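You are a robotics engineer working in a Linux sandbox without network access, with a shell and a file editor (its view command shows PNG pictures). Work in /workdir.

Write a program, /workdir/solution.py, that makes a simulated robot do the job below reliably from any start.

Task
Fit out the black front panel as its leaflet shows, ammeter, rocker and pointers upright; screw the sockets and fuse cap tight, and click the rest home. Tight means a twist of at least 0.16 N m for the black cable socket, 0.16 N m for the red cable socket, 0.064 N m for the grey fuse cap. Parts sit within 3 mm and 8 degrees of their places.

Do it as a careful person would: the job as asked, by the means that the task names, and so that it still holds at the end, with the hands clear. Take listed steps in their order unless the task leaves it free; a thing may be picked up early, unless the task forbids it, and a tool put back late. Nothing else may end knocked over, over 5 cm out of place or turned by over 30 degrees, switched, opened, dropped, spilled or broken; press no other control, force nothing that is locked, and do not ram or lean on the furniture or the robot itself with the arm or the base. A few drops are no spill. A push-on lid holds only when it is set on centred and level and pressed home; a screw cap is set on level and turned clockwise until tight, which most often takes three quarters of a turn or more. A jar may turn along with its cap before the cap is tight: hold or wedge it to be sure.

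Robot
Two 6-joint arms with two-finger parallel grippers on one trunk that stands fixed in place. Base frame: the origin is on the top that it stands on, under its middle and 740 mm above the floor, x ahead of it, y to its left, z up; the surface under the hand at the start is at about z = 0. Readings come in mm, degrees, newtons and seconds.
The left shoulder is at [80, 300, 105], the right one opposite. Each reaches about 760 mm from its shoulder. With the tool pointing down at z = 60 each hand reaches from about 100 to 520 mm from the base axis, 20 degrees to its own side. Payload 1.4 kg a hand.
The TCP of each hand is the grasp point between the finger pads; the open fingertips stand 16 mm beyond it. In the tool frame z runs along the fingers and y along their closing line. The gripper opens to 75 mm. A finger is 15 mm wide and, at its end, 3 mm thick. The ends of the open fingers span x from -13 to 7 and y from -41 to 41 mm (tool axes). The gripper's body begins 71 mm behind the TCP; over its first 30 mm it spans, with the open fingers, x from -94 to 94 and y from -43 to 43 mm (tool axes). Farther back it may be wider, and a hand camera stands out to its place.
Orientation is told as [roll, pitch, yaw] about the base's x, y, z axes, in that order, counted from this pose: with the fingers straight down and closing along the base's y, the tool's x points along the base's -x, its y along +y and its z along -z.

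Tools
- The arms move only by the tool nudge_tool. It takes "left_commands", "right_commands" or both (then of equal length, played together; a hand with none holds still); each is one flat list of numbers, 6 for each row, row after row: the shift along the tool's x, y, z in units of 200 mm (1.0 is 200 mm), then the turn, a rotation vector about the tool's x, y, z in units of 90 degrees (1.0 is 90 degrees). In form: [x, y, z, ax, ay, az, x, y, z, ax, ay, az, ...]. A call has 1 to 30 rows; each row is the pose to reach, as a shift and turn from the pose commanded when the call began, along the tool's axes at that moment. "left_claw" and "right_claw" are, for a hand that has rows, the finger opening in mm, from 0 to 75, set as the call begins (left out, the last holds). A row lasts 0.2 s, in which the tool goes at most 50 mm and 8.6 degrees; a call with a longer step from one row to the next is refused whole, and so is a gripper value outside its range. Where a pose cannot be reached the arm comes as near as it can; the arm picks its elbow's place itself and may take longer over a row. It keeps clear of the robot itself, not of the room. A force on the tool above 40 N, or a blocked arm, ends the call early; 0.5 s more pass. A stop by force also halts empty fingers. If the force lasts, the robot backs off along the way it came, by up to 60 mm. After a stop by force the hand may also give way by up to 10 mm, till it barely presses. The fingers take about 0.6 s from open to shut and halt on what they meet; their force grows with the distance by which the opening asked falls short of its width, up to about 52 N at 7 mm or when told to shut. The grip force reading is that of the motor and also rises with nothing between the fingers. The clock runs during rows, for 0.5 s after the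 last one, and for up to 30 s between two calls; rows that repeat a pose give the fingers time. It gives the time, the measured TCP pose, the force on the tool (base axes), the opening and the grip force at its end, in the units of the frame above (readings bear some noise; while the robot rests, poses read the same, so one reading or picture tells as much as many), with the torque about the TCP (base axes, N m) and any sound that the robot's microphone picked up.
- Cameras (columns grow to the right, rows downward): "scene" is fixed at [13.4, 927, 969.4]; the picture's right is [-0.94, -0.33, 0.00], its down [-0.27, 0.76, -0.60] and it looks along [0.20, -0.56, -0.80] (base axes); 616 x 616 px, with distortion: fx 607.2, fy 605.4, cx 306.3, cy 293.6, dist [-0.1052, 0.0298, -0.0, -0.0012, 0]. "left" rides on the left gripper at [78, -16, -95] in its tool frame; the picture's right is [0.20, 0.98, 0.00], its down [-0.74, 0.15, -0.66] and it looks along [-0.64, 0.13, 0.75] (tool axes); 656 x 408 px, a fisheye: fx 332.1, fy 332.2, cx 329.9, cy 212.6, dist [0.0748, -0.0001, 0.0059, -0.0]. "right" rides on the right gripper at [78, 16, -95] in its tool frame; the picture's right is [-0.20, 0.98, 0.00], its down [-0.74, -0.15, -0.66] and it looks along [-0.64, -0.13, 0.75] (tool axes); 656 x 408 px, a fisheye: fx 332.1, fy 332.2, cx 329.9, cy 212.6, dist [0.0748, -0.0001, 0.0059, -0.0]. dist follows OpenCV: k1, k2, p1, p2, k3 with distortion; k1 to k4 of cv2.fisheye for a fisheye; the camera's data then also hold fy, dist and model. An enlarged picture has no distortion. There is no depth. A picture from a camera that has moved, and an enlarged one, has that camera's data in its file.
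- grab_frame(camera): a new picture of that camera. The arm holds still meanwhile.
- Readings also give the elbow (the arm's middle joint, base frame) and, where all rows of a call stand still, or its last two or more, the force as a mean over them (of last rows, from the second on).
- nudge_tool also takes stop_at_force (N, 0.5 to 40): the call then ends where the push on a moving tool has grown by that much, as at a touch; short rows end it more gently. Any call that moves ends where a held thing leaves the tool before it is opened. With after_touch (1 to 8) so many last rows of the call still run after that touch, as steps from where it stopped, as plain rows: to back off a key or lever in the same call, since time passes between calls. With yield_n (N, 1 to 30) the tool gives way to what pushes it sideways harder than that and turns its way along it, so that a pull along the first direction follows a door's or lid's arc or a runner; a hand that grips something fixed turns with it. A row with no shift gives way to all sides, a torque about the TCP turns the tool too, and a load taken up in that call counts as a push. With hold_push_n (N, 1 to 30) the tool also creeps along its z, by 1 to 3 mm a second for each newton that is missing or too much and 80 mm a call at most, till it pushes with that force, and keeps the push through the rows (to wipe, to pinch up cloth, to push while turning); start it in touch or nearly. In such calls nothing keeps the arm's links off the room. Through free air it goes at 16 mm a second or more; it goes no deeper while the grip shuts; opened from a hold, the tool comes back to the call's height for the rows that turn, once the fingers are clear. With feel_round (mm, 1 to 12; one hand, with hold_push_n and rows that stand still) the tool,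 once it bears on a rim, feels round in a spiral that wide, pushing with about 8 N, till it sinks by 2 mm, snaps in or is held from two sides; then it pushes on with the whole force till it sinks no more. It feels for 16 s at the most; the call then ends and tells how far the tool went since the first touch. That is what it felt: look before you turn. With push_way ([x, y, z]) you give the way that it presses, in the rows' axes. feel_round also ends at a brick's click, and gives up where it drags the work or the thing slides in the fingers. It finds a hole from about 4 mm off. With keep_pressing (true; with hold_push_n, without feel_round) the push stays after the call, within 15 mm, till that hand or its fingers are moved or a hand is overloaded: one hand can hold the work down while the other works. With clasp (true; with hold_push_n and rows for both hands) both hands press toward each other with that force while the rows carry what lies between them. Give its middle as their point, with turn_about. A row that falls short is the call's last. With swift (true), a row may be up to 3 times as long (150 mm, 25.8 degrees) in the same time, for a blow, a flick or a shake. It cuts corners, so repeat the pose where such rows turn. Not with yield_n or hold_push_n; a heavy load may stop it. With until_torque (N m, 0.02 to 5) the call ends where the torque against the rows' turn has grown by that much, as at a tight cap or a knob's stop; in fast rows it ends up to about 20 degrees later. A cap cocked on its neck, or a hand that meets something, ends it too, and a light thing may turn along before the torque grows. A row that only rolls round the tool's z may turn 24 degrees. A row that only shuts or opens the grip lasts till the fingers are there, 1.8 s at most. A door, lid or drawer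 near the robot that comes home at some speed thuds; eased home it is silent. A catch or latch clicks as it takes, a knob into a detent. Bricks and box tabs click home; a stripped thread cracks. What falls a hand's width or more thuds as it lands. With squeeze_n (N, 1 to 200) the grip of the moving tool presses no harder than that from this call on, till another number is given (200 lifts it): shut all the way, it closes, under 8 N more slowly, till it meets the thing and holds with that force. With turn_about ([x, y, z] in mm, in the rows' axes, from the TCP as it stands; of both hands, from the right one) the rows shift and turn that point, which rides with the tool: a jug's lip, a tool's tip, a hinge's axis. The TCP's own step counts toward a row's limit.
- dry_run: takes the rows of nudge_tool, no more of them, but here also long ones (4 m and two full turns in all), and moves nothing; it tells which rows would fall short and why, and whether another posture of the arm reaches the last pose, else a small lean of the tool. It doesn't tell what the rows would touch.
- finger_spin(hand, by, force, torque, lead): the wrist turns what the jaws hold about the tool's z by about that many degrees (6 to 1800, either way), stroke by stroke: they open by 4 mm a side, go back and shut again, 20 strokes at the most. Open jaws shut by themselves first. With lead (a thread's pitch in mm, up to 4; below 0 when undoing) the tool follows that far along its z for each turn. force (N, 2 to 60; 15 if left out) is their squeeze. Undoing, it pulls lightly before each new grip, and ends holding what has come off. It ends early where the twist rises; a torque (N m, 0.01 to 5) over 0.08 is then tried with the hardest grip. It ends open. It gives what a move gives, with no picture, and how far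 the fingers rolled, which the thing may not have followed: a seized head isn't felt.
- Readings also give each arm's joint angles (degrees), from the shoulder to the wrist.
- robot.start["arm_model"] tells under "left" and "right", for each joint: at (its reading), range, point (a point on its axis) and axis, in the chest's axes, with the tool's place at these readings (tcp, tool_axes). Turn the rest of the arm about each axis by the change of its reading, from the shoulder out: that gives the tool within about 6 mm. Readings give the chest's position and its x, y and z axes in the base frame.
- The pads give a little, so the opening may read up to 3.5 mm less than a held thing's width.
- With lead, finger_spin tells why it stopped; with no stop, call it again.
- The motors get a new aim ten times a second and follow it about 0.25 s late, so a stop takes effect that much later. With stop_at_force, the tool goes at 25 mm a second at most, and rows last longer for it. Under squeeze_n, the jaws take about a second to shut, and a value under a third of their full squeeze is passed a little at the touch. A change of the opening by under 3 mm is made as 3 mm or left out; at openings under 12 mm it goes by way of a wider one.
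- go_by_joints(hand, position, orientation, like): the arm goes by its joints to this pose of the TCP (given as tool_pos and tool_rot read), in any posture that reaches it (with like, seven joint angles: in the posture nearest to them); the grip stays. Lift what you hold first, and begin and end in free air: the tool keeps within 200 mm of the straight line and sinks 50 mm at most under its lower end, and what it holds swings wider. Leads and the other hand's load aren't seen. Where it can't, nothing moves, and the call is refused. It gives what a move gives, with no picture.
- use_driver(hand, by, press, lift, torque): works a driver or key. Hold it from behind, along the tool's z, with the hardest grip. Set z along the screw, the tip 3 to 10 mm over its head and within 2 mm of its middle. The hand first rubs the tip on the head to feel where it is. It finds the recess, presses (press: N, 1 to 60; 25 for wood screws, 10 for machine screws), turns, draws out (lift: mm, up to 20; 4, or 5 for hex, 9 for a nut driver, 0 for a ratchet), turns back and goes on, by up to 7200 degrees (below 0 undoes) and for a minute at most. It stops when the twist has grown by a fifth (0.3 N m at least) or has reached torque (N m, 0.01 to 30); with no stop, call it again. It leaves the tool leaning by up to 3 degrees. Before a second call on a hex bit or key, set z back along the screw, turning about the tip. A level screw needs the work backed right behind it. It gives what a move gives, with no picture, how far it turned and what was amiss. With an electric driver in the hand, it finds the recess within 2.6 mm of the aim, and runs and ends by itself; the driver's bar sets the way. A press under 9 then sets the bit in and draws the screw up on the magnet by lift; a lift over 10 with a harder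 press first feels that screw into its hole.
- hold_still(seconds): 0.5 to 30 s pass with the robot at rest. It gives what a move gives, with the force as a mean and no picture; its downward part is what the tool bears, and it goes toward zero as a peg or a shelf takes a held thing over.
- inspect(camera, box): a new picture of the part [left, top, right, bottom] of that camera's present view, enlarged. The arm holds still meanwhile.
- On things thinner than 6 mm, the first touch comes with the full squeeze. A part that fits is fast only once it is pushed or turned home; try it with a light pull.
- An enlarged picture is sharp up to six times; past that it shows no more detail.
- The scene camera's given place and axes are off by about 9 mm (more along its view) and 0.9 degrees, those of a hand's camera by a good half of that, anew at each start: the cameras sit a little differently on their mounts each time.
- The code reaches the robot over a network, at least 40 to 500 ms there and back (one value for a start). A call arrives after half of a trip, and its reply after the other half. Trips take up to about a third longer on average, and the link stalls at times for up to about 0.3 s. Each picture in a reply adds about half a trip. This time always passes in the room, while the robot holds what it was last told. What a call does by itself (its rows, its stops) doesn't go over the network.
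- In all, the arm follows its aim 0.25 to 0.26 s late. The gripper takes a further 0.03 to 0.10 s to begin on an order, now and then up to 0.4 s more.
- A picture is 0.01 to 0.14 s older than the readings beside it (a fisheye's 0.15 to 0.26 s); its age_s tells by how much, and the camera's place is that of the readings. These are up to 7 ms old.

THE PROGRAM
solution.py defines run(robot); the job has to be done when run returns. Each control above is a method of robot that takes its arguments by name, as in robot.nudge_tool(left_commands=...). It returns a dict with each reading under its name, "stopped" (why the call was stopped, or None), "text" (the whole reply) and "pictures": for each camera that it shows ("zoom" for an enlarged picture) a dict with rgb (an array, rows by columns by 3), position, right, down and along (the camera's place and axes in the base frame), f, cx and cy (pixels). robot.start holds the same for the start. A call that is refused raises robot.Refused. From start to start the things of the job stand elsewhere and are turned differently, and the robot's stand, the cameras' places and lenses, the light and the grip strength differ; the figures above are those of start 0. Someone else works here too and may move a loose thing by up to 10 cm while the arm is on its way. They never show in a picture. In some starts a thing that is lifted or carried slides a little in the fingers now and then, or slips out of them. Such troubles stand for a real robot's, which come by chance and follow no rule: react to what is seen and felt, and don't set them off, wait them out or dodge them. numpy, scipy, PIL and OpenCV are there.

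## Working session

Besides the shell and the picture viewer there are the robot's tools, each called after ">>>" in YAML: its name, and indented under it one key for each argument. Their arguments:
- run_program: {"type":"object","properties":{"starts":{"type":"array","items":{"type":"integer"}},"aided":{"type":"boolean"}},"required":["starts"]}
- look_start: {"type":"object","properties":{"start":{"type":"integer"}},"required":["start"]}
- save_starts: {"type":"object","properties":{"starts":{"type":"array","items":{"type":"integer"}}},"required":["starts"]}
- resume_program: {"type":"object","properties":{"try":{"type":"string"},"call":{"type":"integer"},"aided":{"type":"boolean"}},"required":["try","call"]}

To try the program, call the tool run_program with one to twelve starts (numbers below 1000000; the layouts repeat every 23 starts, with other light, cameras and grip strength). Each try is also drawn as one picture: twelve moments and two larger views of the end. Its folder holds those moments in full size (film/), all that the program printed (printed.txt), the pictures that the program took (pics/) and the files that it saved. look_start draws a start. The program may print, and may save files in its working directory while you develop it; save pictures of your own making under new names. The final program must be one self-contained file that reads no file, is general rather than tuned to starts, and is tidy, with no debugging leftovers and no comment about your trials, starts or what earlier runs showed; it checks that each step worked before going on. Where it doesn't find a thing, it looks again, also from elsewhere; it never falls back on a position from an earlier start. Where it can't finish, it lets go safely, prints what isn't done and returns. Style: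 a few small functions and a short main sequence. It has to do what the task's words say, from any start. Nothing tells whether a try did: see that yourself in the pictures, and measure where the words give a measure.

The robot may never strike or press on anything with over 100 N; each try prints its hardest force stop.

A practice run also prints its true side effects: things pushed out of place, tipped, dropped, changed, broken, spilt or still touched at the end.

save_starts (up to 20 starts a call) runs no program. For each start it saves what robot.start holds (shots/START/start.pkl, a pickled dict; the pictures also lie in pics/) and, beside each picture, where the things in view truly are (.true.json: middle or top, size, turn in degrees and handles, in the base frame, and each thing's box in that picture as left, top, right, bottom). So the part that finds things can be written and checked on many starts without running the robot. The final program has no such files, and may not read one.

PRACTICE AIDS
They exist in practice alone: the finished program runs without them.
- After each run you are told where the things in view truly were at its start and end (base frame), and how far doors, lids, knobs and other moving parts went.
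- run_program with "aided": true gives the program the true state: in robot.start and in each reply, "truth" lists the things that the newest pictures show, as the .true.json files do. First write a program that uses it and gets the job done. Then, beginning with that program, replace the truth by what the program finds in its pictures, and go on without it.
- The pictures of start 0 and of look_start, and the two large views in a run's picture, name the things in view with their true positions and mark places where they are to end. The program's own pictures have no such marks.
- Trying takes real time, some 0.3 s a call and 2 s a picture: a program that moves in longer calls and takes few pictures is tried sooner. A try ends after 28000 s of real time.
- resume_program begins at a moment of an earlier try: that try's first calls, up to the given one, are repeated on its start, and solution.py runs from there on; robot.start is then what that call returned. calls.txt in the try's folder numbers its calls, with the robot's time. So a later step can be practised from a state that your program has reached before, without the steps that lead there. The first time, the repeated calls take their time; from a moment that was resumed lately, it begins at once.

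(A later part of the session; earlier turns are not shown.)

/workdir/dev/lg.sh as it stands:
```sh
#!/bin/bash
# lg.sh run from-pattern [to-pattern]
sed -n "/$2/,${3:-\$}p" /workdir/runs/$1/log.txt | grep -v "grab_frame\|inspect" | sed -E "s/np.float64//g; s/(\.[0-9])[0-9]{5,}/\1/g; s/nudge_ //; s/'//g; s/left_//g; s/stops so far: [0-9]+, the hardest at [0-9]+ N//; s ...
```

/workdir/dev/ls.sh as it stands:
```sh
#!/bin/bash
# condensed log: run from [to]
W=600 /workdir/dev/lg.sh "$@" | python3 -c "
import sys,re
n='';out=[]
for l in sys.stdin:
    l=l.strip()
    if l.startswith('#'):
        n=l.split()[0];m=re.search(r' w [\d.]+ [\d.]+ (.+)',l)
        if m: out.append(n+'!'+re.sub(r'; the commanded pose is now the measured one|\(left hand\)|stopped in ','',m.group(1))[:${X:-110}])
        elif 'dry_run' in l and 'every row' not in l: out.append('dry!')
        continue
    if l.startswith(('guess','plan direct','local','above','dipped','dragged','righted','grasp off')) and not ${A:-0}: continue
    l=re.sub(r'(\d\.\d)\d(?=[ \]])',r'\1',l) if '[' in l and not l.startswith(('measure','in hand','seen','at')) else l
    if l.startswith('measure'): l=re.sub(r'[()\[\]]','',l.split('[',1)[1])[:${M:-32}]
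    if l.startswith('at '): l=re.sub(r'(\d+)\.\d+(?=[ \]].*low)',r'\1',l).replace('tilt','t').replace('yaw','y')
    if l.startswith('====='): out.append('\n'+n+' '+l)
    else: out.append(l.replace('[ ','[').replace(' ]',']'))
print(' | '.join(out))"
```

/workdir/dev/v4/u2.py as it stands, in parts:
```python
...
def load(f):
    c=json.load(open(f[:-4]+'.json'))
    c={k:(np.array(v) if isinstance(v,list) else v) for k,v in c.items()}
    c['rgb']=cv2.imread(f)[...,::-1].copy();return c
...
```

```bash
cd /workdir; cat dev/match.py; cat dev/vis.py
```

```text
# ---------------------------------------------------------------- recognising parts

HUES = {"red": 2, "yellow": 46, "green": 138, "blue": 224}
PANEL_SHADE = 0.42  # how light the panel is beside the table


def ramp(value, zero, one):
    return np.clip((value - zero) / (one - zero), 0, 1)


def colour_maps(rgb):
    """How well each pixel, given relative to the table's colour, suits each colour's name."""
    red, green, blue = np.moveaxis(rgb, -1, 0)
    hue, top = heading((2 * red - green - blue, 1.732 * (green - blue))), rgb.max(-1)
    vivid = ramp((top - rgb.min(-1)) / (top + 0.15), 0.14, 0.3)
    maps = {name: vivid * ramp(abs(wrap(hue - own)), 32, 16) for name, own in HUES.items()}
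    maps["dark"] = (1 - vivid) * ramp(top, 0.72, 0.5)
    maps["pale"] = 1 - vivid - maps["dark"]
    maps["metal"] = (1 - vivid) * ramp(top, 0.95, 0.82) * ramp(top, 0.2, 0.35)
    maps["round"] = maps["pale"] * ramp(top, 1.3, 1.15)
    return maps


def edge_maps(image, faint):
    """Two maps that hold each edge's direction, and its strength up to one."""
    dx, dy = (cv2.Sobel(image, -1, *order, scale=1 / 8) for order in ((1, 0), (0, 1)))
    power = (dx * dx + dy * dy).sum(2) + faint ** 2
    return (dx * dx - dy * dy).sum(2) / power, (2 * dx * dy).sum(2) / power


class Patch:
    """The piece of a view round a point, set square to the line of sight."""

    def __init__(self, view, point, radius):
        self.view, self.eye, sight = view, view.camera[:3, 3], point - view.camera[:3, 3]
        side = np.cross(view.camera[:3, 1], sight)
        self.axes = np.array([a / norm(a) for a in (side, np.cross(sight, side), sight)])
        self.fine = np.clip(0.8 * view.scale(shift(*point)), 0.8, 1.6)
        self.focal, self.half = self.fine * norm(sight), int(radius * self.fine)
        steps = np.arange(-2 * self.half, 2 * self.half + 1) / (2 * self.fine)
        pixels = view.pixels(point + np.dstack(np.meshgrid(steps, steps)) @ self.axes[:2])
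        self.rgb = cv2.pyrDown(view.sample(pixels))
        self.clear = view.sample(pixels[::2, ::2], view.clear)
        ground = np.vstack([self.rgb[self.clear > 0.5], view.table])
        if view.floor < PANEL_TOP - 1:
            light = view.table * np.clip(np.percentile((ground / view.table).min(1), 65), 0.6, 1.5)
        else:
            light = np.median(ground, 0) / PANEL_SHADE
        self.rgb /= np.float32(light)
        self.colours = colour_maps(self.rgb)
        if view.floor:
            self.colours["round"][:] = 0.8
        self.edges = edge_maps(np.sqrt(self.rgb + 0.05), 0.022)

    def pixels(self, points):
        local = (points - self.eye) @ self.axes.T
        return local[..., :2] / local[..., 2:] * self.focal + self.half

    def paint(self, shape, pose):
        """A small picture of a shape, as one mask for each colour, and that picture's corner."""
        u, level = self.pixels(apply(pose, shape.corners)), apply(inv(pose), self.eye)[2]
        corner = np.floor(u.min(0) - 4 * self.fine)
        size = np.ceil(u.max(0) + 4 * self.fine - corner).astype(int)
        names = list(dict.fromkeys(colour for colour, _ in shape.solids))
        label = np.zeros(size[::-1] * 3, np.uint8)
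        for colour, points in sorted(shape.solids, key=lambda s: -abs(s[1][:, 2].mean() - level)):
            hull = np.int32(16 * (3 * (self.pixels(apply(pose, points)) - corner) + 1))
            cv2.fillConvexPoly(label, cv2.convexHull(hull), 1 + names.index(colour), shift=4)
        return {name: cv2.resize(np.float32(label == k), size, interpolation=cv2.INTER_AREA)
                for k, name in enumerate(["round", *names])}, corner

    def match(self, shape, pose, axes, reach=25):
        """How well a shape suits the patch, and its best pose, slid along two given axes."""
        masks, corner = self.paint(shape, pose)
        if max(masks["round"].shape) > len(self.rgb):
            return 0.0, pose

        def total(image, mask):
            return cv2.matchTemplate(np.float32(image * self.clear), mask, cv2.TM_CCORR)

        def mean(found, mask, unseen):
            spare = 0.1 * mask.sum() + 12 * self.fine
            return (found + unseen * spare) / (total(1, mask) + spare)

        drawn = edge_maps(cv2.GaussianBlur(np.dstack(list(masks.values())), (0, 0), 0.6), 0.25)
        outline = mean(sum(map(total, self.edges, drawn)), np.hypot(*drawn), 0)
        rim = cv2.dilate(1 - masks["round"], np.ones((int(7 * self.fine) | 1,) * 2))
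        masks["round"] *= rim
        colours = [mean(total(self.colours[name], mask), mask, 0.6)
                   for name, mask in masks.items() if name]
        score = outline * (np.mean(colours, 0) + np.min(colours, 0)) / 2
        rows, columns = np.indices(score.shape)
        near = np.hypot(columns - corner[0], rows - corner[1]) < reach * self.fine
        _, best, _, place = cv2.minMaxLoc(score * near)
        middle = apply(pose, shape.middle)
        slope = self.pixels(middle + axes) - self.pixels(middle)
        return best, shift(*np.linalg.solve(slope.T, place - corner) @ axes) @ pose
# ---------------------------------------------------------------- shapes


def circle(diameter, z, x=0.0, y=0.0, n=32):
    a = np.linspace(0, 2 * np.pi, n, endpoint=False)
    return np.c_[x + diameter / 2 * np.cos(a), y + diameter / 2 * np.sin(a), np.full(n, z)]


def oblong(length, width, z, x=0.0, y=0.0):
    return np.array([[x + i * length / 2, y + j * width / 2, z]
                     for i, j in ((1, 1), (-1, 1), (-1, -1), (1, -1))])


def lathe(*rings):
    return np.vstack([circle(*ring) for ring in rings])


def block(length, width, low, high, x=0.0, y=0.0):
    return np.vstack([oblong(length, width, z, x, y) for z in (low, high)])


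def trace(a, b, step):
    """Points along the line from a to b, each with the line's direction."""
    n = max(1, round(norm(b - a) / step))
    points = a + np.outer((np.arange(n) + 0.5) / n, b - a)
    return np.c_[points, np.tile((b - a) / norm(b - a), (n, 1))]


class Shape:
    """Coloured convex solids, with outlines and white strokes drawn on faces that look up."""

    def __init__(self, solids, outlines=(), strokes=(), step=1.5):
        self.solids, self.corners = solids, np.vstack([points for _, points in solids])
        self.middle = (self.corners.min(0) + self.corners.max(0)) / 2
        self.radius = norm(self.corners - self.middle, axis=1).max()
        self.planes, edges = [], []
        for _, points in solids:
            hull = ConvexHull(points)
            self.planes.append(np.unique(hull.equations.round(4), axis=0))
            normal = hull.equations[:, :3]
            for face, k in np.ndindex(*hull.neighbors.shape):
                other = hull.neighbors[face, k]
                bend = normal[face] @ normal[other]
                if other > face and bend < 0.9999:
                    ends = points[np.delete(hull.simplices[face], k)]
                    edges += [[*s, *normal[face], *normal[other], bend < 0.85, 0]
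                              for s in trace(*ends, step)]
        sides = [(a, b, 0) for loop in outlines for a, b in zip(loop, np.roll(loop, 1, 0))]
        for a, b, white in sides + [(a, b, 1) for a, b in np.array(strokes, float)]:
            edges += [[*s, 0, 0, 1, 0, 0, 1, 1, white] for s in trace(a, b, step)]
        self.edges = np.array(edges)

    def hits(self, eye, points, margin=0.0):
        """For each solid, the share of the way from eye to each point at which it is met."""
        found = []
        for planes in self.planes:
            rate = (points - eye) @ planes[:, :3].T + 1e-12
            share = -(planes[:, :3] @ eye + planes[:, 3] - margin) / rate
            enter = np.where(rate < 0, share, 0).max(1)
            found.append(np.where(enter < np.where(rate > 0, share, 9).min(1), enter, np.inf))
        return np.array(found)

    def seen_edges(self, eye):
        e = self.edges
        one, other = (((eye - e[:, :3]) * e[:, k:k + 3]).sum(1) > 0 for k in (6, 9))
        e = e[(one != other) | (one & (e[:, 12] > 0))]
        return e[self.hits(eye, e[:, :3], -0.05).min(0) > 1]


# ---------------------------------------------------------------- pictures


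def to_pixels(lens, points):
    """Where points, given in the camera's own axes, appear in its picture."""
    side = norm(points[..., :2], axis=-1, keepdims=True) + 1e-9
    if "dist" in lens:
        angle = np.arctan2(side, points[..., 2:])
        radius = angle * np.polyval([*lens["dist"][3::-1], 1], angle ** 2)
    else:
        radius = side / np.maximum(points[..., 2:], 1e-3)
    focal = lens["f"], lens.get("fy", lens["f"])
    return points[..., :2] / side * radius * focal + (lens["cx"], lens["cy"])


class View:
    """A picture, the pose of its camera and the (shape, pose) pairs that block its sight."""

    def __init__(self, picture, camera, screens=()):
        self.lens, self.camera, self.screens = picture, camera, []
        self.floor = 0.0  # the height of the top that it looks at
        self.rgb = cv2.GaussianBlur(picture["rgb"].astype(np.float32), (0, 0), 0.7)
        self.clear = np.pad(np.ones(np.subtract(self.rgb.shape[:2], 2), np.float32), 1)
        for shape, pose in screens:
            self.screen(shape, pose)

    def screen(self, shape, pose):
        self.screens.append((shape, pose))
        self.cover(shape, pose)

    def cover(self, shape, pose):
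        """Strikes what a shape hides out of the map of clear pixels."""
        for _, points in shape.solids:
            points = apply(inv(self.camera) @ pose, points)
            chords = np.linspace(points[:, None], points[None], 9).reshape(-1, 3)
            chords = chords[chords[:, 2] > 0.2 * norm(chords, axis=1)]
            if len(chords):
                hull = cv2.convexHull(np.int32(to_pixels(self.lens, chords)))
                cv2.fillConvexPoly(self.clear, hull, 0)
                cv2.polylines(self.clear, [hull], True, 0, int(self.lens["f"] / 60))

    @property
    def table(self):
        """The colour of the table: that of most of the plain, lighter pixels."""
        rgb = self.rgb[::6, ::6][self.clear[::6, ::6] > 0]
        light = rgb.min(1)
        return np.median(rgb[light >= np.percentile(light, 40)], 0)

    def pixels(self, points):
        return to_pixels(self.lens, apply(inv(self.camera), points))

    def sample(self, pixels, image=None):
        maps = pixels.astype(np.float32)
        return cv2.remap(self.rgb if image is None else image, maps[..., 0], maps[..., 1],
                         cv2.INTER_LINEAR, borderMode=cv2.BORDER_REPLICATE)

    def shows(self, points):
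        u = self.pixels(points)
        seen = ((u > 3) & (u < np.array(self.rgb.shape[1::-1]) - 4)).all(1)
        for shape, pose in self.screens:
            back = inv(pose)
            seen &= shape.hits(apply(back, self.camera[:3, 3]), apply(back, points), 1.5).min(0) > 1
        return seen

    def edges(self, shape, pose):
        """Visible edge points of a shape, their pixels, normals and which are white strokes."""
        e = shape.seen_edges((inv(pose) @ self.camera)[:3, 3])
        e = e[self.shows(apply(pose, e[:, :3]))]
        u = self.pixels(apply(pose, e[:, :3]))
        along = self.pixels(apply(pose, e[:, :3] + 0.1 * e[:, 3:6])) - u
        across = along[:, ::-1] * (1, -1) / (norm(along, axis=1, keepdims=True) + 1e-9)
        return e[:, :3], u, across, e[:, 13] > 0

    def scale(self, pose):
        """Pixels to the millimetre at a pose."""
        return self.lens["f"] / norm(pose[:3, 3] - self.camera[:3, 3])


def match_edges(view, shape, pose, reach):
    """Looks across each visible edge, up to reach mm, for where the picture has it."""
    points, u, across, white = view.edges(shape, pose)
    if len(points) < 8:
        return None
    scale = view.scale(pose)
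    span = max(reach * scale, 2.0)
    steps = np.arange(-int(2 * span + 3 * scale) - 8, int(2 * span + 3 * scale) + 9) / 2
    profile = np.sqrt(view.sample(u[:, None] + steps[:, None] * across[:, None]) + 10)
    blur = 2 * max(0.8, span / 10)
    strength = norm(gaussian_filter1d(profile, blur, 1, order=1), axis=2) * blur
    line = gaussian_filter1d(profile.min(2), 2 * max(0.6, 0.4 * scale), 1)
    line -= grey_opening(line, size=(1, int(2 * max(6, 3.5 * scale)) | 1))
    strength[white] = line[white] / 2
    left, peak, right = strength[:, :-2], strength[:, 1:-1], strength[:, 2:]
    steps = steps[1:-1]
    peaks = peak * ((peak >= left) & (peak > right) & (abs(steps) <= span))
    best = np.arange(len(u)), (np.sqrt(peaks) * np.exp(-(steps / span) ** 2)).argmax(1)
    bulge = (right - left)[best] / np.maximum(2 * peak - left - right, 1e-6)[best]
    offset = steps[best[1]] + np.clip(bulge, -1, 1) / 4
    weight = peaks[best] ** 2 / (peaks[best] ** 2 + 0.25 ** 2)
    return points, across, (u * across).sum(1) + offset, weight, max(span / 4, 0.5)


def align(view, shape, start, slack, tries=1500):
    """The pose near start whose white strokes best cover the picture's, by a narrowing search."""
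    rng, size = np.random.default_rng(0), view.scale(start)
    grey = np.sqrt(view.rgb.min(2) + 10)
    ground = cv2.morphologyEx(grey, cv2.MORPH_OPEN, np.ones((int(max(6, 4 * size)) | 1,) * 2))
    marks = (grey - ground > 1) & (ground < 0.85 * np.percentile(grey, 95))
    gap = cv2.distanceTransform((~marks).astype(np.uint8), cv2.DIST_L2, 3) / size
    for width in (1, 0.5, 0.3, 0.2, 0.12, 0.07, 0.04):
        points, u, _, white = view.edges(shape, start)
        if white.sum() < 8:
            break
        slopes = np.array([view.pixels(apply(start @ motion(probe), points[white])) - u[white]
                           for probe in np.eye(6) * 0.01]) / 0.01
        moves = rng.normal(size=(tries, 6)) * slack * width
        moves[0] = 0
        far = view.sample(u[white] + np.tensordot(moves, slopes, 1), gap)
        start = start @ motion(moves[np.minimum(far, 1 + 5 * width).mean(1).argmin()])
    return start


def fit(view, shape, start, slack, axes=np.eye(4), reaches=(2, 1.3, 0.8, 0.5, 0.4)):
    """Lays a shape onto a picture's edges, near start (slack: six spreads along and about axes).

    Returns its pose and the share of its visible edges that the picture bears out."""
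    pivot = shift(*apply(start, shape.middle) - axes[:3, 3]) @ axes
    x, support, local = np.zeros(6), 0.0, inv(pivot) @ start
    for reach in reaches:
        matches = match_edges(view, shape, pivot @ motion(x) @ local, reach)
        if matches is None:
            return start, 0.0
        points, across, aim, weight, spread = matches
        errors = np.array([(view.pixels(apply(pivot @ motion(x + probe) @ local, points))
                            * across).sum(1) - aim for probe in np.eye(7, 6, -1) * 0.01]) / spread
        error, slope = errors[0], (errors[1:] - errors[0]).T / 0.01
        prior, change = np.diag(10 / np.square(slack)), np.zeros(6)
        for _ in range(6):
            trust = weight / (1 + (error + slope @ change) ** 2)
            change = -np.linalg.solve((slope.T * trust) @ slope + prior,
                                      (slope.T * trust) @ error + prior @ x)
        x += change
        support = np.mean(weight * (abs(error + slope @ change) < 2))
    return pivot @ motion(x) @ local, support
```

```bash
cd /workdir; cat tmp/q7.py; echo ------; cat tmp/q13.py; echo -----; cat tmp/q6.py; echo ----; cat dev/u2.py; grep -n "^\[.*PANEL" runs/034_start240/log.txt | cut -c1-200
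```

```text
import sys; A=sys.argv[1:]; sys.argv=['x']
exec(open('/workdir/dev/u2.py').read())
run=A[0];tgt=np.array(eval(A[1]),float)
recs=pickle.load(open(f'runs/{run}/recs.pkl','rb'))
sf=sorted(glob.glob(f'runs/{run}/state*.pkl'))[0];n=int(sf[-7:-4]);st=pickle.load(open(sf,'rb'))
P=st['panel'];E=st['errors']
middle=downward((350,300,60),0);stand=shift(*(true_tool(middle,E)-middle)[:2,3]);tgt=apply(stand,tgt)
ns=[r['n'] for r in recs if r['n']<=n][-9:]
V=views_of(run,final=False,only=ns);ims=[]
for v in V:
    rec=[x for x in recs if x['n']==v.n][0]
    v.cover(STAND,stand); v.screen(FIXTURE,P); v.cover(UPPER_ARM,stand@links(joints_for(rec['read']))[1])
    u=v.pixels(tgt[None])[0]
    if 0<u[0]<656 and 0<u[1]<408:
        M=np.array([[4,0,200-4*u[0]],[0,4,200-4*u[1]]])
        im=cv2.warpAffine((v.lens['rgb']*(0.7+0.3*v.clear[...,None])).astype(np.uint8),M,(400,400),flags=cv2.INTER_CUBIC)
        cv2.putText(im,str(v.n),(5,20),0,.6,(255,0,0),2);cv2.circle(im,(200,200),3,(255,0,255));ims.append(im)
th=things_in(V,P,st['leaflet']);print('panel frame',apply(inv(P),tgt));print([p for p in th if norm(p[:2]-tgt[:2])<50])
for s,p,T in identify(V,np.r_[tgt[:2],12],PARTS,None): print(p.name,round(s,2),p.middle(T))
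save('tmp/o.png',tile(ims,3))
------
import sys; A=sys.argv[1:]; sys.argv=['x']
exec(open('/workdir/dev/u2.py').read())
def note(*a): pass
class FA: pass
def survey_of(run):
    recs=pickle.load(open(f'runs/{run}/recs.pkl','rb'))
    sf=sorted(glob.glob(f'runs/{run}/state*.pkl'))[0];n=int(sf[-7:-4]);st=pickle.load(open(sf,'rb'))
    P=st['panel'];E=st['errors']
    middle=downward((350,300,60),0);stand=shift(*(true_tool(middle,E)-middle)[:2,3])
    ns=[r['n'] for r in recs if r['n']<=n][-9:]
    V=views_of(run,final=False,only=ns)
    for v in V:
        rec=[x for x in recs if x['n']==v.n][0]
        v.cover(STAND,stand); v.screen(FIXTURE,P); v.cover(UPPER_ARM,stand@links(joints_for(rec['read']))[1])
    b=Bench(FA(),P);b.leaflet=st['leaflet'];b.things=things_in(V,P,b.leaflet)
    return b,V,stand,st
if __name__=='__main__' and A:
    b,V,stand,st=survey_of(A[0]);tgt=apply(stand,np.array(eval(A[1]),float));part=PARTS[6]
    print(tgt)
    for place in b.things:
        if norm(place[:2]-tgt[:2])<40:
            print('thing',place)
            for m in identify(V,place,[part],None): print(m[0],part.middle(m[2]),b.possible(m),b.floor(part.middle(m[2])))
            for v in V:
                rings=v.pixels(place+lathe((12,0),(40,0)))[None]
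                w=v.scale(shift(*place))*(v.sample(rings,v.clear).mean()-0.3)
                if w>0:
                    s,T=best_match(Patch(v,place,72),part.shape,part.lies(*place[:2],(0,0),0))
                    s2,T2=Patch(v,place,72).match(part.shape,part.resting(*tgt[:2],0,(0,0)),FLAT,6)
                    print(v.n,round(w,2),round(s,2),part.middle(T),round(s2,2),part.middle(T2))
-----
import sys; A=sys.argv[1:]; sys.argv=['x']
exec(open('/workdir/dev/u2.py').read())
def note(*a): pass
class FA: pass
for d in sorted(sum((glob.glob(f'runs/{a}') for a in A),[])):
    run=d.split('/')[1]
    if not glob.glob(d+'/recs.pkl') or not glob.glob(d+'/state*.pkl'): continue
    recs=pickle.load(open(f'runs/{run}/recs.pkl','rb'))
    sf=sorted(glob.glob(f'runs/{run}/state*.pkl'))[0];n=int(sf[-7:-4]);st=pickle.load(open(sf,'rb'))
    P=st['panel'];E=st['errors']
    middle=downward((350,300,60),0);stand=shift(*(true_tool(middle,E)-middle)[:2,3])
    ns=[r['n'] for r in recs if r['n']<=n][-9:]
    V=views_of(run,final=False,only=ns)
    for v in V:
        rec=[x for x in recs if x['n']==v.n][0]
        v.cover(STAND,stand); v.screen(FIXTURE,P); v.cover(UPPER_ARM,stand@links(joints_for(rec['read']))[1])
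    b=Bench(FA(),P);b.leaflet=st['leaflet'];b.things=things_in(V,P,b.leaflet)
    ours=[p for p in b.things if apply(inv(P),p)[1]>-385]
    b.guesses=list(filter(b.possible,[m for p in ours for m in identify(V,p,b.loose,None)]));b.assign()
    lay=LAY[int(run.split('start')[1])%23];out=[]
    for k,p in enumerate(PARTS):
        if NAMES[p.name] not in lay:
            if p not in b.places or k not in st['places'] or norm(p.middle(b.places[p])-p.middle(st['places'][k]))>10: out.append(p.name+'?')
            continue
        t=lay[NAMES[p.name]];t=np.array(t['centre'] if isinstance(t,dict) else t)[:2]+stand[:2,3]
        new=norm(p.middle(b.places[p])[:2]-t) if p in b.places else 999
        old=norm(p.middle(st['places'][k])[:2]-t) if k in st['places'] else 999
        if max(new,old)>20: out.append(f'{p.name} old {old:.0f} new {new:.0f} at {t.round()}')
    # measure views hidden by the mask
    hid=[]
    for r in recs:
        if 'dist' in r['lens']: continue
        eye=r['camera'][:3,3];z=r['camera'][:3,2];tgt=eye+z*(-(eye[2]-12)/z[2])
        U=inv(stand@links(joints_for(r['read']))[1])
        if z[2]<0 and UPPER_ARM.hits(apply(U,eye),apply(U,tgt[None]),8).min()<1: hid.append(r['n'])
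    print(run,out,'masked close views',hid,flush=True)
----
import pickle,json,glob,sys,time
for f in ('geo','kin','vis','models'): exec(open(f'/workdir/dev/{f}.py').read())
np.set_printoptions(precision=2,suppress=True,linewidth=170)
def campose(c):
    T=np.eye(4);T[:3,:3]=Rotation.from_matrix(np.array([c['right'],c['down'],c['along']]).T).as_matrix();T[:3,3]=c['position'];return T
def toolpose(r):
    T=shift(*r['left_tool_pos']);T[:3,:3]=Rotation.from_euler('xyz',r['left_tool_rot'],degrees=True).as_matrix()@np.diag([-1.,1,-1]);return T
def load(f):
    c=json.load(open(f[:-4]+'.json'))
    c={k:(np.array(v) if isinstance(v,list) else v) for k,v in c.items()}
    c['rgb']=cv2.imread(f)[...,::-1].copy();return c
def save(f,im): cv2.imwrite(f,np.ascontiguousarray(im[...,::-1]))
def draw(view,items,s=2,box=None,im=None):
    im=view.lens['rgb'] if im is None else im;o=np.zeros(2)
    if box is not None: im=im[max(box[1],0):box[3],max(box[0],0):box[2]];o=np.maximum(box[:2],0)
    im=cv2.resize(im,None,fx=s,fy=s,interpolation=cv2.INTER_CUBIC)
    for sh,T in items:
        for u in view.edges(sh,T)[1]: cv2.circle(im,tuple(np.round(((u-o+.5)*s-.5)*16).astype(int)),12,(255,0,255),-1,cv2.LINE_AA,4)
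    return im
def tile(ims,cols):
    H=max(i.shape[0] for i in ims);W=max(i.shape[1] for i in ims);o=[]
    for i in ims:
        c=np.zeros((H,W,3),np.uint8);c[:i.shape[0],:i.shape[1]]=i;o.append(c)
    while len(o)%cols:o.append(o[0]*0)
    return np.vstack([np.hstack(o[k:k+cols]) for k in range(0,len(o),cols)])

from scipy.spatial import cKDTree
def fit_params(build,x0,sig,reaches=(2,1,.6,.4,.3),step=.02,verbose=True):
    """build(x)-> list of (view,shape,pose)"""
    x0=np.array(x0,float);x=x0.copy();sig=np.array(sig,float)
    for reach in reaches:
        data=[]
        for v,sh,T in build(x):
            m=match_edges(v,sh,T,reach);p,n,aim,w,spread=m
            u=v.pixels(apply(T,p));data.append((u+n*(aim-(u*n).sum(1))[:,None],n,w,spread))
        def res(x):
            o=[]
            for (v,sh,T),(m,n,w,spread) in zip(build(x),data):
                _,u,a,_=v.edges(sh,T)
                f=lambda n:np.c_[n[:,0]**2-n[:,1]**2,2*n[:,0]*n[:,1]]*15
                _,i=cKDTree(np.c_[u,f(a)]).query(np.c_[m,f(n)]);o.append(((m-u[i])*a[i]).sum(1)*np.sign((a[i]*n).sum(1))/spread)
            return np.concatenate(o)
        w=np.concatenate([d[2] for d in data]);e=res(x)
        J=np.array([np.clip((res(x+step*d)-e)/step,-60,60) for d in np.eye(len(x))]).T;dx=np.zeros(len(x));Pm=np.diag(3/sig**2)
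        for _ in range(8):
            t=w/(1+(e+J@dx)**2);dx=-np.linalg.solve((J.T*t)@J+Pm,(J.T*t)@e+Pm@(x-x0))
        x+=dx
    if verbose: print('support',np.mean(w*(abs(e+J@dx)<2)).round(2),'sd',np.sqrt(np.diag(inv((J.T*t)@J+Pm))))
    return x
for f in ('parts','match','arm','panel','bench','plan'): exec(open(f'/workdir/dev/{f}.py').read())
def note(*a): print(*a)
def views_of(run,final=True,only=None):
    """Views of a run, with the last calibration."""
    recs=pickle.load(open(f'/workdir/runs/{run}/recs.pkl','rb'))
    files=[f for f in sorted(glob.glob(f'/workdir/runs/{run}/pics/*.png'),key=lambda f:int(f.split('/')[-1].split('_')[0])) if not f.split('/')[-1].startswith('000')]
    files=files[:len(recs)]
    V=[];E=np.r_[recs[-1]['errors'],-2,0,0][:19]
    for r,f in zip(recs,files):
        if only is not None and r['n'] not in only: continue
        lens=dict(r['lens'],rgb=cv2.imread(f)[...,::-1].copy())
        cam,pose=r['camera'],r['pose']
        if final:
            M=inv(pose)@cam@inv(motion(r['errors'][10:16]));pose=true_tool(r['read'],E);cam=pose@M@motion(E[10:16])
        v=View(lens,cam,[(FINGERS[s],pose@shift(y=s*r['width']/2)) for s in FINGERS]);v.tag=r['tag'];v.n=r['n'];v.pose=pose;v.file=f;v.width=r['width'];V.append(v)
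    return V
def rect(v,P,z,xr,yr,s=2):
    xs=np.arange(xr[1],xr[0],-1/s);ys=np.arange(yr[1],yr[0],-1/s)
    c=apply(P,np.stack(np.meshgrid(xs,ys,[z],indexing='ij'),-1).reshape(-1,3))
    u=v.pixels(c).reshape(len(xs),-1,2).astype(np.float32)
    im=cv2.remap(v.lens['rgb'],u[...,0],u[...,1],cv2.INTER_CUBIC)
    for x in range(-1000,1000,50):
        i=int((xr[1]-x)*s);j=int((yr[1]-x)*s)
        if 0<=i<im.shape[0]: im[i,::4]=(255,0,255);cv2.putText(im,str(x),(0,i),0,.35,(255,255,0))
        if 0<=j<im.shape[1]: im[::4,j]=(255,0,255);cv2.putText(im,str(x),(j,10),0,.35,(255,255,0))
    return im
NAMES=dict(zip([p.name for p in PARTS],['ammeter','mains rocker','green lamp lens','yellow lamp lens','black cable socket','red cable socket','panel fuse','grey fuse cap','red pointer knob','blue pointer knob']))
LAY=pickle.load(open('/workdir/tmp/layouts.pkl','rb'))
def cover(V,P):
    for v in V: v.cover(FIXTURE,P);v.cover(STAND,np.eye(4))
    return V
25:[   66] PANEL [372.05 304.22  50.     0.     0.     0.17] [ 0.    0.57  0.04  0.02  1.1  -1.99  0.04  0.04  0.42  0.35 -2.17 -2.5   1.59 -0.67  0.1   0.13 -2.85 -0.12 -1.18]
```

```bash
cd /workdir; python3 tmp/q7.py 034_start240 "(235,288,19)"; python3 tmp/q13.py 034_start240 "(235,288,19)"; python3 - <<'E'
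import pickle
L=pickle.load(open('/workdir/tmp/layouts.pkl','rb'))
for k in range(23):
    t=L[k].get('panel fuse'); print(k, t and (t['centre'], t['tilt']))
E
```

```text
panel frame [-140.68  -10.97  -31.  ]
[array([232., 288.,  12.])]
ammeter 0.09 [269.07 292.8   17.3 ]
ammeter 0.2 [257.03 279.37  17.3 ]
rocker 0.1 [253.09 287.47  16.52]
rocker 0.1 [251.97 292.16  16.52]
rocker 0.14 [251.09 295.13  11.71]
rocker 0.21 [246.31 289.3   11.71]
yellow lens 0.12 [245.09 292.4    7.84]
yellow lens 0.19 [242.86 275.95   7.84]
black socket 0.16 [251.51 279.88  16.3 ]
black socket 0.16 [248.2  280.89  16.3 ]
red socket 0.1 [254.3  285.63  16.3 ]
red socket 0.1 [255.64 288.85  16.3 ]
fuse 0.16 [241.23 287.63  19.  ]
fuse 0.19 [231.69 290.95  19.  ]
fuse cap 0.21 [246.43 284.    10.  ]
fuse cap 0.22 [238.89 291.07  10.  ]
red knob 0.18 [252.55 282.72  10.6 ]
red knob 0.2 [249.77 287.87  10.6 ]
[231.4  292.84  19.  ]
thing [232. 288.  12.]
0.16601119947070872 [241.3  287.64  19.  ] False 10
0.11531131202922683 [239.52 263.53  19.  ] True 0
18 0.13 0.19 [231.53 292.73  19.  ] 0.19 [231.4  292.84  19.  ]
24 0.44 0.18 [239.52 263.53  19.  ] 0.18 [231.69 290.95  19.  ]
26 0.56 0.23 [241.3  287.64  19.  ] 0.23 [231.72 294.35  19.  ]
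34 0.01 0.18 [232.09 293.05  19.  ] 0.19 [231.4  292.84  19.  ]
0 ([250.0, 160.0, 19.0], 0)
1 ([132.0, 107.0, 19.0], 0)
2 ([161.0, 247.0, 19.0], 0)
3 ([580.0, 112.0, 19.0], 0)
4 ([508.0, 76.0, 19.0], 0)
5 ([220.0, 99.0, 19.0], 0)
6 ([423.0, 182.0, 19.0], 0)
7 ([226.0, 513.0, 19.0], 0)
8 ([458.0, 63.0, 19.0], 0)
9 ([256.0, 136.0, 19.0], 0)
10 ([235.0, 288.0, 19.0], 0)
11 ([460.0, 171.0, 19.0], 0)
12 ([487.0, 524.0, 19.0], 0)
13 ([398.0, 124.0, 19.0], 0)
14 ([500.0, 111.0, 19.0], 0)
15 ([410.0, 123.0, 19.0], 0)
16 ([279.0, 148.0, 19.0], 0)
17 ([209.0, 167.0, 19.0], 0)
18 ([478.0, 228.0, 19.0], 0)
19 ([478.0, 211.0, 19.0], 0)
20 ([233.0, 577.0, 19.0], 0)
21 ([174.0, 149.0, 19.0], 0)
22 ([480.0, 323.0, 19.0], 0)
```

View /workdir/tmp/o.png

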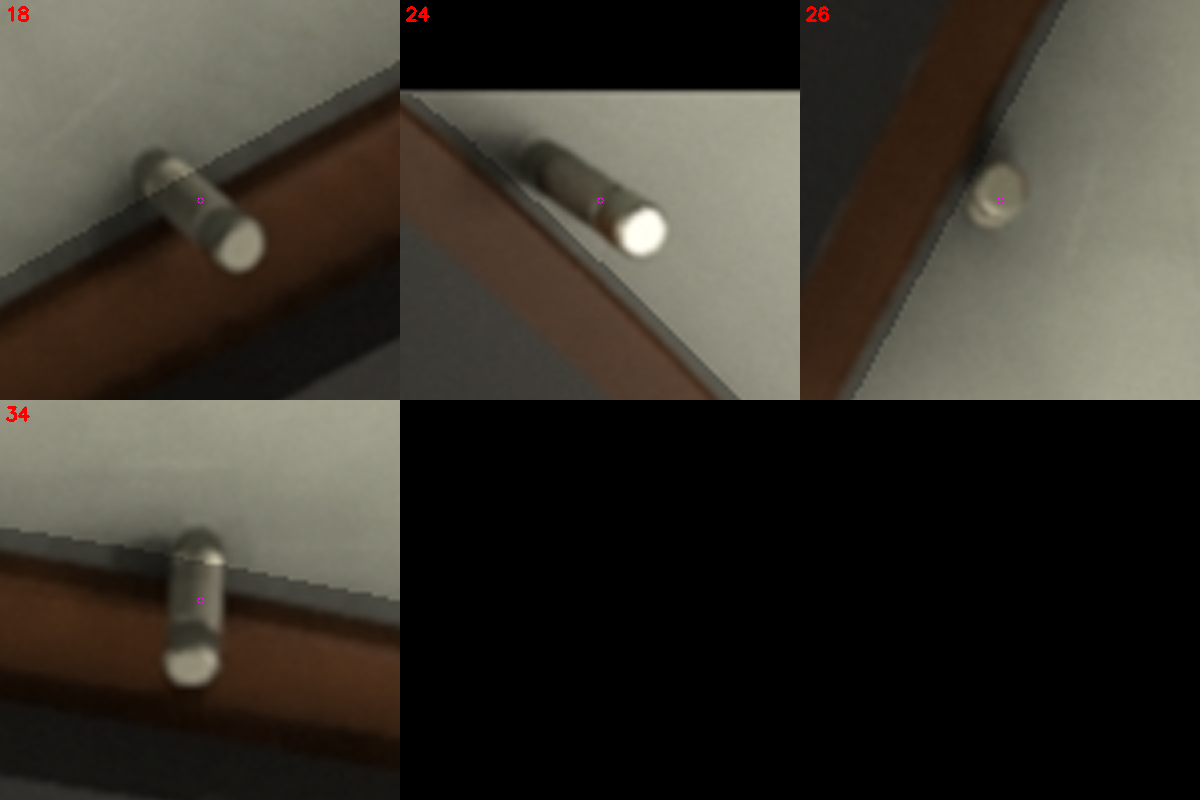

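```bash
cd /workdir; for s in 245 231 251 254; do echo "## $s"; dev/ls.sh 034_start$s "===== rocker" "/===== green/" | cut -c1-2600; done
```

```text
## 245

 ===== rocker | rocker 0.48 rocker 0.44 rocker 0 | at [-14 -356 -38] low -0.37 t 0.1 y 100.25 0.6 | plan 38.3 6.1 lean -90.0 tilt -5.6 pad [0. 0. 23.5] open 40.0 detour | shows 1.0 | confirm [-0.3 -0.7 0.4] [-0.2 0.4 0.6] 0.5 0.5 | in hand [-0.4 -1.31 -3.3 0.46 1.41 -0.95] 0.57 lean -90.47 pad [-0.29 2.3 26.44] | down off [-1. -0.2 4.0 0.3 0.1 -0.2] at [331.2 447.1 12.2] 0.0 | rocker 0.67 rocker 0.57 rocker 0 | at [19 196 -39] low -0.96 t 0.13 y -120.33 0.49 | plan 21.8 9.2 lean -35.0 tilt 47.3 pad [-0. -0. 23.5] open 46.0 detour | shows 1.0 | confirm [3.6 -2.3 0.0] [-0.5 1.3 -0.3] 0.4 0.58 | in hand [-0.21 3.72 4.42 1.41 0.15 -0.44] 0.73 lean -36.41 pad [0.18 -3.17 19.24] | down off [-0.5 -1.6 0.4 -0.0 -0.0 0.1] at [255.7 402.9 16.5] 1.0 | rocker 0.59 rocker 0.3 red knob  | at [-51 151 -33] low -0.48 t 1.0 y -121.8 0.51 | plan 4.6 2.7 lean 0.0 tilt 0.4 pad [0. 0. 23.5] open 46.0 direct | shows 1.0 | confirm [0.3 -1.4 0.0] [-0.4 1. 0.0] 0.6 0.49 | in hand [-0.04 2.03 0.78 -0.08 -0.1 0.34] 0.49 lean 0.08 pad [0.06 -2.71 22.35] | in hand [-0.31 -1.09 1.69 0.23 1.18 0.38] 0.52 lean -0.14 pad [-0.06 -1.53 20.66] | wiggled 315 [-3.6 4.7 -5.8 1.4 1.4 -0.0] | sunk 0 [-1.8 2.7 -14.2 0.9 0.3 -0.0] | eased 0 [-1.3 2.1 -14.7 0.6 0.2 0.1] | touch [-2.0 -0.4 -0.5 0.0 -0.0 0.0] | pressed 20 [-2.7 -0.1 2.0 -0.0 -0.0 0.0] | pressed 27 [-2.5 -0.4 2.9 -0.1 -0.1 0.1] | pressed 33 [-1.3 -0.6 5.6 -0.0 0.3 0.0] | pressed 38 [-1.0 -0.2 8.1 -0.0 0.7 0.1] | seen [0.12 -0.96 -1.23 -1.52 1.41 -0.33] 0.5 | MISHAP it is not fast | touch [-1.6 1.4 -0.2 -0.4 -0.5 0.0] | pressed 20 [-2.5 0.4 2.8 -0.2 -0.7 0.3] | #149!heard: snap | pressed 27 [-1.2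 0.5 4.1 -0.0 -0.5 0.1] | DONE rocker 1 | seen [0.06 0.34 0.74 -2. 0.78 -0.33] 0.45 | 
#152 ===== green lens
## 231

 ===== rocker | rocker 0.56 rocker 0.5 rocker 0. | at [122 -246 -38] low -0.59 t 0.11 y 32.67 0.49 | plan 35.7 2.8 lean 85.0 tilt 1.3 pad [0. -0. 23.5] open 46.0 detour | shows 1.0 | confirm [0.9 0.9 0.3] [0.6 0.9 0.4] 0.6 0.51 | in hand [1.14 2.32 0.57 -1.14 -0.03 0.43] 0.61 lean 83.86 pad [-1.15 -3.55 21.91] | down off [1.1 1.1 -2.2 -0.4 0.2 -0.0] at [280.5 136.5 12.1] 0.0 | rocker 0.4 rocker 0.4 rocker 0.2 | at [19 -272 -38] low -0.46 t 0.13 y 143.27 0.5 | plan 23.9 6.8 lean -50.0 tilt 32.3 pad [0. 0. 23.5] open 46.0 detour | shows 1.0 | confirm [-0.8 0.6 0.9] [-0.2 0.1 0.1] 0.5 0.53 | in hand [-3.4 -3.23 -5.26 -8.72 2.19 -0.18] 0.74 lean -41.28 pad [2.3 -2.02 28.92] | down off [-1.4 0.6 3.3 0.1 0.0 0.0] at [280.5 136.5 17.0] 1.0 | rocker 0.48 red knob 0.25 rocker | at [14 -270 -33] low -0.43 t 1.0 y -66.93 0.5 | plan 3.4 2.5 lean 0.0 tilt 0.7 pad [-0. 0. 23.5] open 38.0 direct | shows 1.0 | confirm [0.1 1.0 0.3] [0.6 -0.5 0.2] 0.6 0.54 | in hand [0.52 1. 2.68 -0.21 0.43 0.16] 0.5 lean 0.43 pad [-0.83 -1.07 20.38] | in hand [-0.43 -0.18 0.2 -0.3 0.94 -0.23] 0.52 lean 1.36 pad [-0.73 -1. 20.17] | wiggled 45 [-2.6 -1.8 -4.5 -0.8 1.6 -0.1] | sunk 0 [-0.1 0.1 -11.2 -0.2 0.7 -0.1] | sunk 0 [-0.2 -0.3 -16.2 -0.3 0.4 -0.3] | eased 0 [-0.1 -0.1 -15.9 -0.2 0.3 0.0] | touch [-2.0 0.1 1.0 -0.1 -0.3 -0.3] | pressed 20 [-2.1 0.2 2.9 0.2 -0.4 -0.4] | pressed 27 [-2.4 -0.0 3.7 0.2 -0.3 -0.3] | pressed 33 [-0.6 -0.8 6.2 0.2 0.2 -0.2] | pressed 38 [-0.1 -0.1 7.6 0.2 0.0 -0.3] | seen [0.75 -0.03 -0.31 0.8 -0.48 0.25] 0.4 | MISHAP it is not fast | touch [-0.2 -0.1 1.2 -0.3 -0.1 0.0] | pressed 20 [-0.8 -0.6 3.2 -0.0 -0.5 0.2] | pressed 27 [-0.8 -1.0 3.7 -0.0 -0.5 0.2] | pressed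 33 [0.3 -2.5 7.3 0.2 -0.0 0.2] | #166!heard: snap | pressed 38 [1.4 -2.8 8.2 0.5 0.3 0.2] | DONE rocker 1 | seen [0.95 0.6 -3.21 -0.04 0.85 0.39] 0.37 | 
#169 ===== green lens
## 251

 ===== rocker | rocker 0.47 rocker 0.41 rocker 0 | at [112 -194 -38] low -0.81 t 0.14 y -93.89 0.52 | plan 25.2 7.4 lean -50.0 tilt 31.7 pad [-0. -0. 23.5] open 40.0 detour | shows 1.0 | confirm [-0.0 1.0 -0.3] [0.0 1.0 -0.8] 0.5 0.6 | in hand [-0.16 1.13 1.15 -0.4 0.84 0.27] 0.74 lean -49.6 pad [-0.17 -2.17 21.72] | down off [-0.4 -0.8 1.0 -0.0 0.3 0.0] at [205.6 -33.8 16.7] 1.0 | dry! | rocker 0.49 rocker 0.23 red knob | at [-114 -285 -34] low -1.1 t 1.0 y -66.24 0.52 | plan 3.6 2.6 lean 0.0 tilt -0.5 pad [0. -0. 23.5] open 46.0 direct | shows 1.0 | confirm [-2.3 -1.7 0.0] [-0.7 -1.3 -0.0] 0.5 0.53 | in hand [0.15 -0.29 -0.09 0.06 -0.68 0.83] 0.43 lean 0.07 pad [0.12 0.14 22.89] | in hand [-0.01 0.09 0.11 0.31 0.12 0.05] 0.47 lean 0.38 pad [0.09 0.17 22.78] | wiggled 315 [-3.2 -0.6 -7.3 0.4 1.2 -0.2] | sunk 0 [-1.3 -1.6 -16.3 -0.3 0.4 -0.5] | eased 0 [-0.3 -0.8 -17. -0.4 -0.0 -0.1] | touch [-1.1 0.5 -1.8 -0.0 -0.6 -0.2] | pressed 20 [-1.6 0.8 0.5 0.0 -0.5 -0.3] | pressed 27 [-2.0 0.5 1.4 0.0 -0.5 -0.2] | pressed 33 [-0.3 0.7 3.9 0.0 -0.1 -0.2] | pressed 38 [-0.1 0.7 6.1 0.0 0.3 -0.2] | seen [0.18 -1.49 -1.95 -0.49 0.5 -0.12] 0.6 | MISHAP it is not fast | touch [-0.5 -1.4 -1.3 0.2 -0.3 0.0] | pressed 20 [-1.6 0.2 0.9 -0.2 -0.4 -0.2] | pressed 27 [-1.6 0.5 1.8 -0.3 -0.3 -0.2] | pressed 33 [-0.1 1.7 6. -0.8 0.0 -0.2] | pressed 38 [-0.1 1.9 6.4 -1.0 -0.0 -0.2] | seen [0.59 -0.97 -1.64 -0.54 0.38 1.51] 0.62 | MISHAP it is not fast | touch [-0.1 0.2 -1.0 -0.2 -0.1 0.0] | pressed 20 [-1.0 -0.8 1.1 -0.0 -0.2 0.0] | #141!heard: snap | pressed 27 [-0.7 -1.4 2.6 0.0 -0.1 -0.0] | DONE rocker 2 | seen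 [-0.2 -0.74 -0.13 -1.43 0.29 1.59] 0.58 | 
#144 ===== green lens
## 254

 ===== rocker | rocker 0.49 rocker 0.41 rocker 0 | at [122 -246 -37] low 0.59 t 0.03 y 32.65 0.4 | plan 35.2 2.7 lean 90.0 tilt 1.6 pad [0. 0. 23.5] open 46.0 detour | shows 1.0 | confirm [0.4 1.1 -0.1] [-0.5 1.3 0.2] 0.5 0.48 | in hand [-0.21 -0.37 0.54 -2.82 -0.3 0.1] 0.56 lean 87.18 pad [0.33 -2.1 22.45] | down off [0.4 -0.1 -0.3 -0.0 0.0 -0.0] at [280.3 136.1 12.0] 0.0 | rocker 0.4 rocker 0.38 rocker 0. | at [18 -273 -38] low -0.31 t 0.12 y 142.94 0.5 | plan 24.0 6.9 lean -50.0 tilt 32.9 pad [0. 0. 23.5] open 46.0 detour | shows 1.0 | confirm [-2.1 -0.0 -0.0] [-0.6 1.5 0.] 0.5 0.52 | in hand [0.48 2.9 2.57 1.94 -0.05 0.48] 0.68 lean -51.95 pad [-0.49 -2.55 21.81] | down off [0.8 1.2 -0.0 -0.1 0.6 0.0] at [159.3 600.9 16.5] 1.0 | rocker 0.51 red knob 0.29 rocker | at [-96 196 -34] low -0.63 t 1.0 y 71.03 0.48 | plan 3.4 2.4 lean 0.0 tilt -0.2 pad [0. 0. 23.5] open 46.0 direct | shows 1.0 | confirm [1.0 -1.9 -1.1] [0.3 -0.9 0.5] 0.5 0.6 | in hand [-0.35 -0.23 2.95 0.2 -0.12 0.49] 0.47 lean 0.2 pad [0.38 -1.03 21.13] | in hand [1.18 6.55 -3.75 3.17 20.67 -177.69] 0.44 lean 13.51 pad [-0.02 1.66 25.97] | wiggled 315 [-4.2 2.9 -9.3 1.2 1.4 -0.0] | sunk 0 [-2.2 1.6 -9.1 0.4 -0.0 -0.1] | eased 0 [-1.9 1.0 -8.8 0.3 0.1 0.1] | MISHAP it did not go in | in hand [0.01 6.26 4.53 0.28 -22.64 178.56] 0.58 lean -0.94 pad [0.09 -0.9 21.91] | #146!left hand out of reach approached as far as the arm can: row 12 (row 12: joint 6 at its end (1 is at the shoul | #147!left hand out of reach approached as far as the arm can: row 1 (row 1: joint 6 at its end (1 is at the shoulde | MISHAP the hand is held up | in hand [-0.13 0.77 1.26 -0.34 0.47 0.21] 0.36 lean -1.3 pad [0.05 -1.79 20.64] | wiggled 315 [-1.4 0.7 -9.1 0.1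 0.9 0.2] | sunk 0 [-0.4 -1.6 -16.2 -0.6 -0.0 -0.1] | eased 0 [0.0 -0.7 -16.5 -0.5 -0.2 0.1] | touch [-0.1 -0.1 1.0 0.1 -0.2 -0.3] | pressed 20 [-0.8 -0.9 3.0 0.0 0.0 -0.1] | pressed 27 [-0.9 -0.7 3.5 0.0 0.0 -0.1] | pressed 33 [0.7 -0.7 6.2 0.0 0.5 -0.1] | pressed 38 [1.2 -0.7 7.5 0.0 0.5 -0.1] | seen [1.45 0.63 -1.06 0.1 -1. 0.13] 0.34 | MISHAP it is not fast | touch [-2.1 0.2 0.9 -0.1 -0.3 0.2] | pressed 20 [-2.4 -0.4 2.9 0.1 -0.5 0.0] | pressed 27 [-2.3 -0.3 3.7 0.1 -0.6 0.2] | pressed 33 [-1. -1.7 6.9 0.6 0.0 0.1] | #184!heard: snap | pressed 38 [0. -2.1 7.9 0.9 0.1 0.0] | DONE rocker 3 | seen [0.88 0.55 -0.45 -0.68 -0.63 -0.32] 0.4 | 
#187 ===== green lens
```

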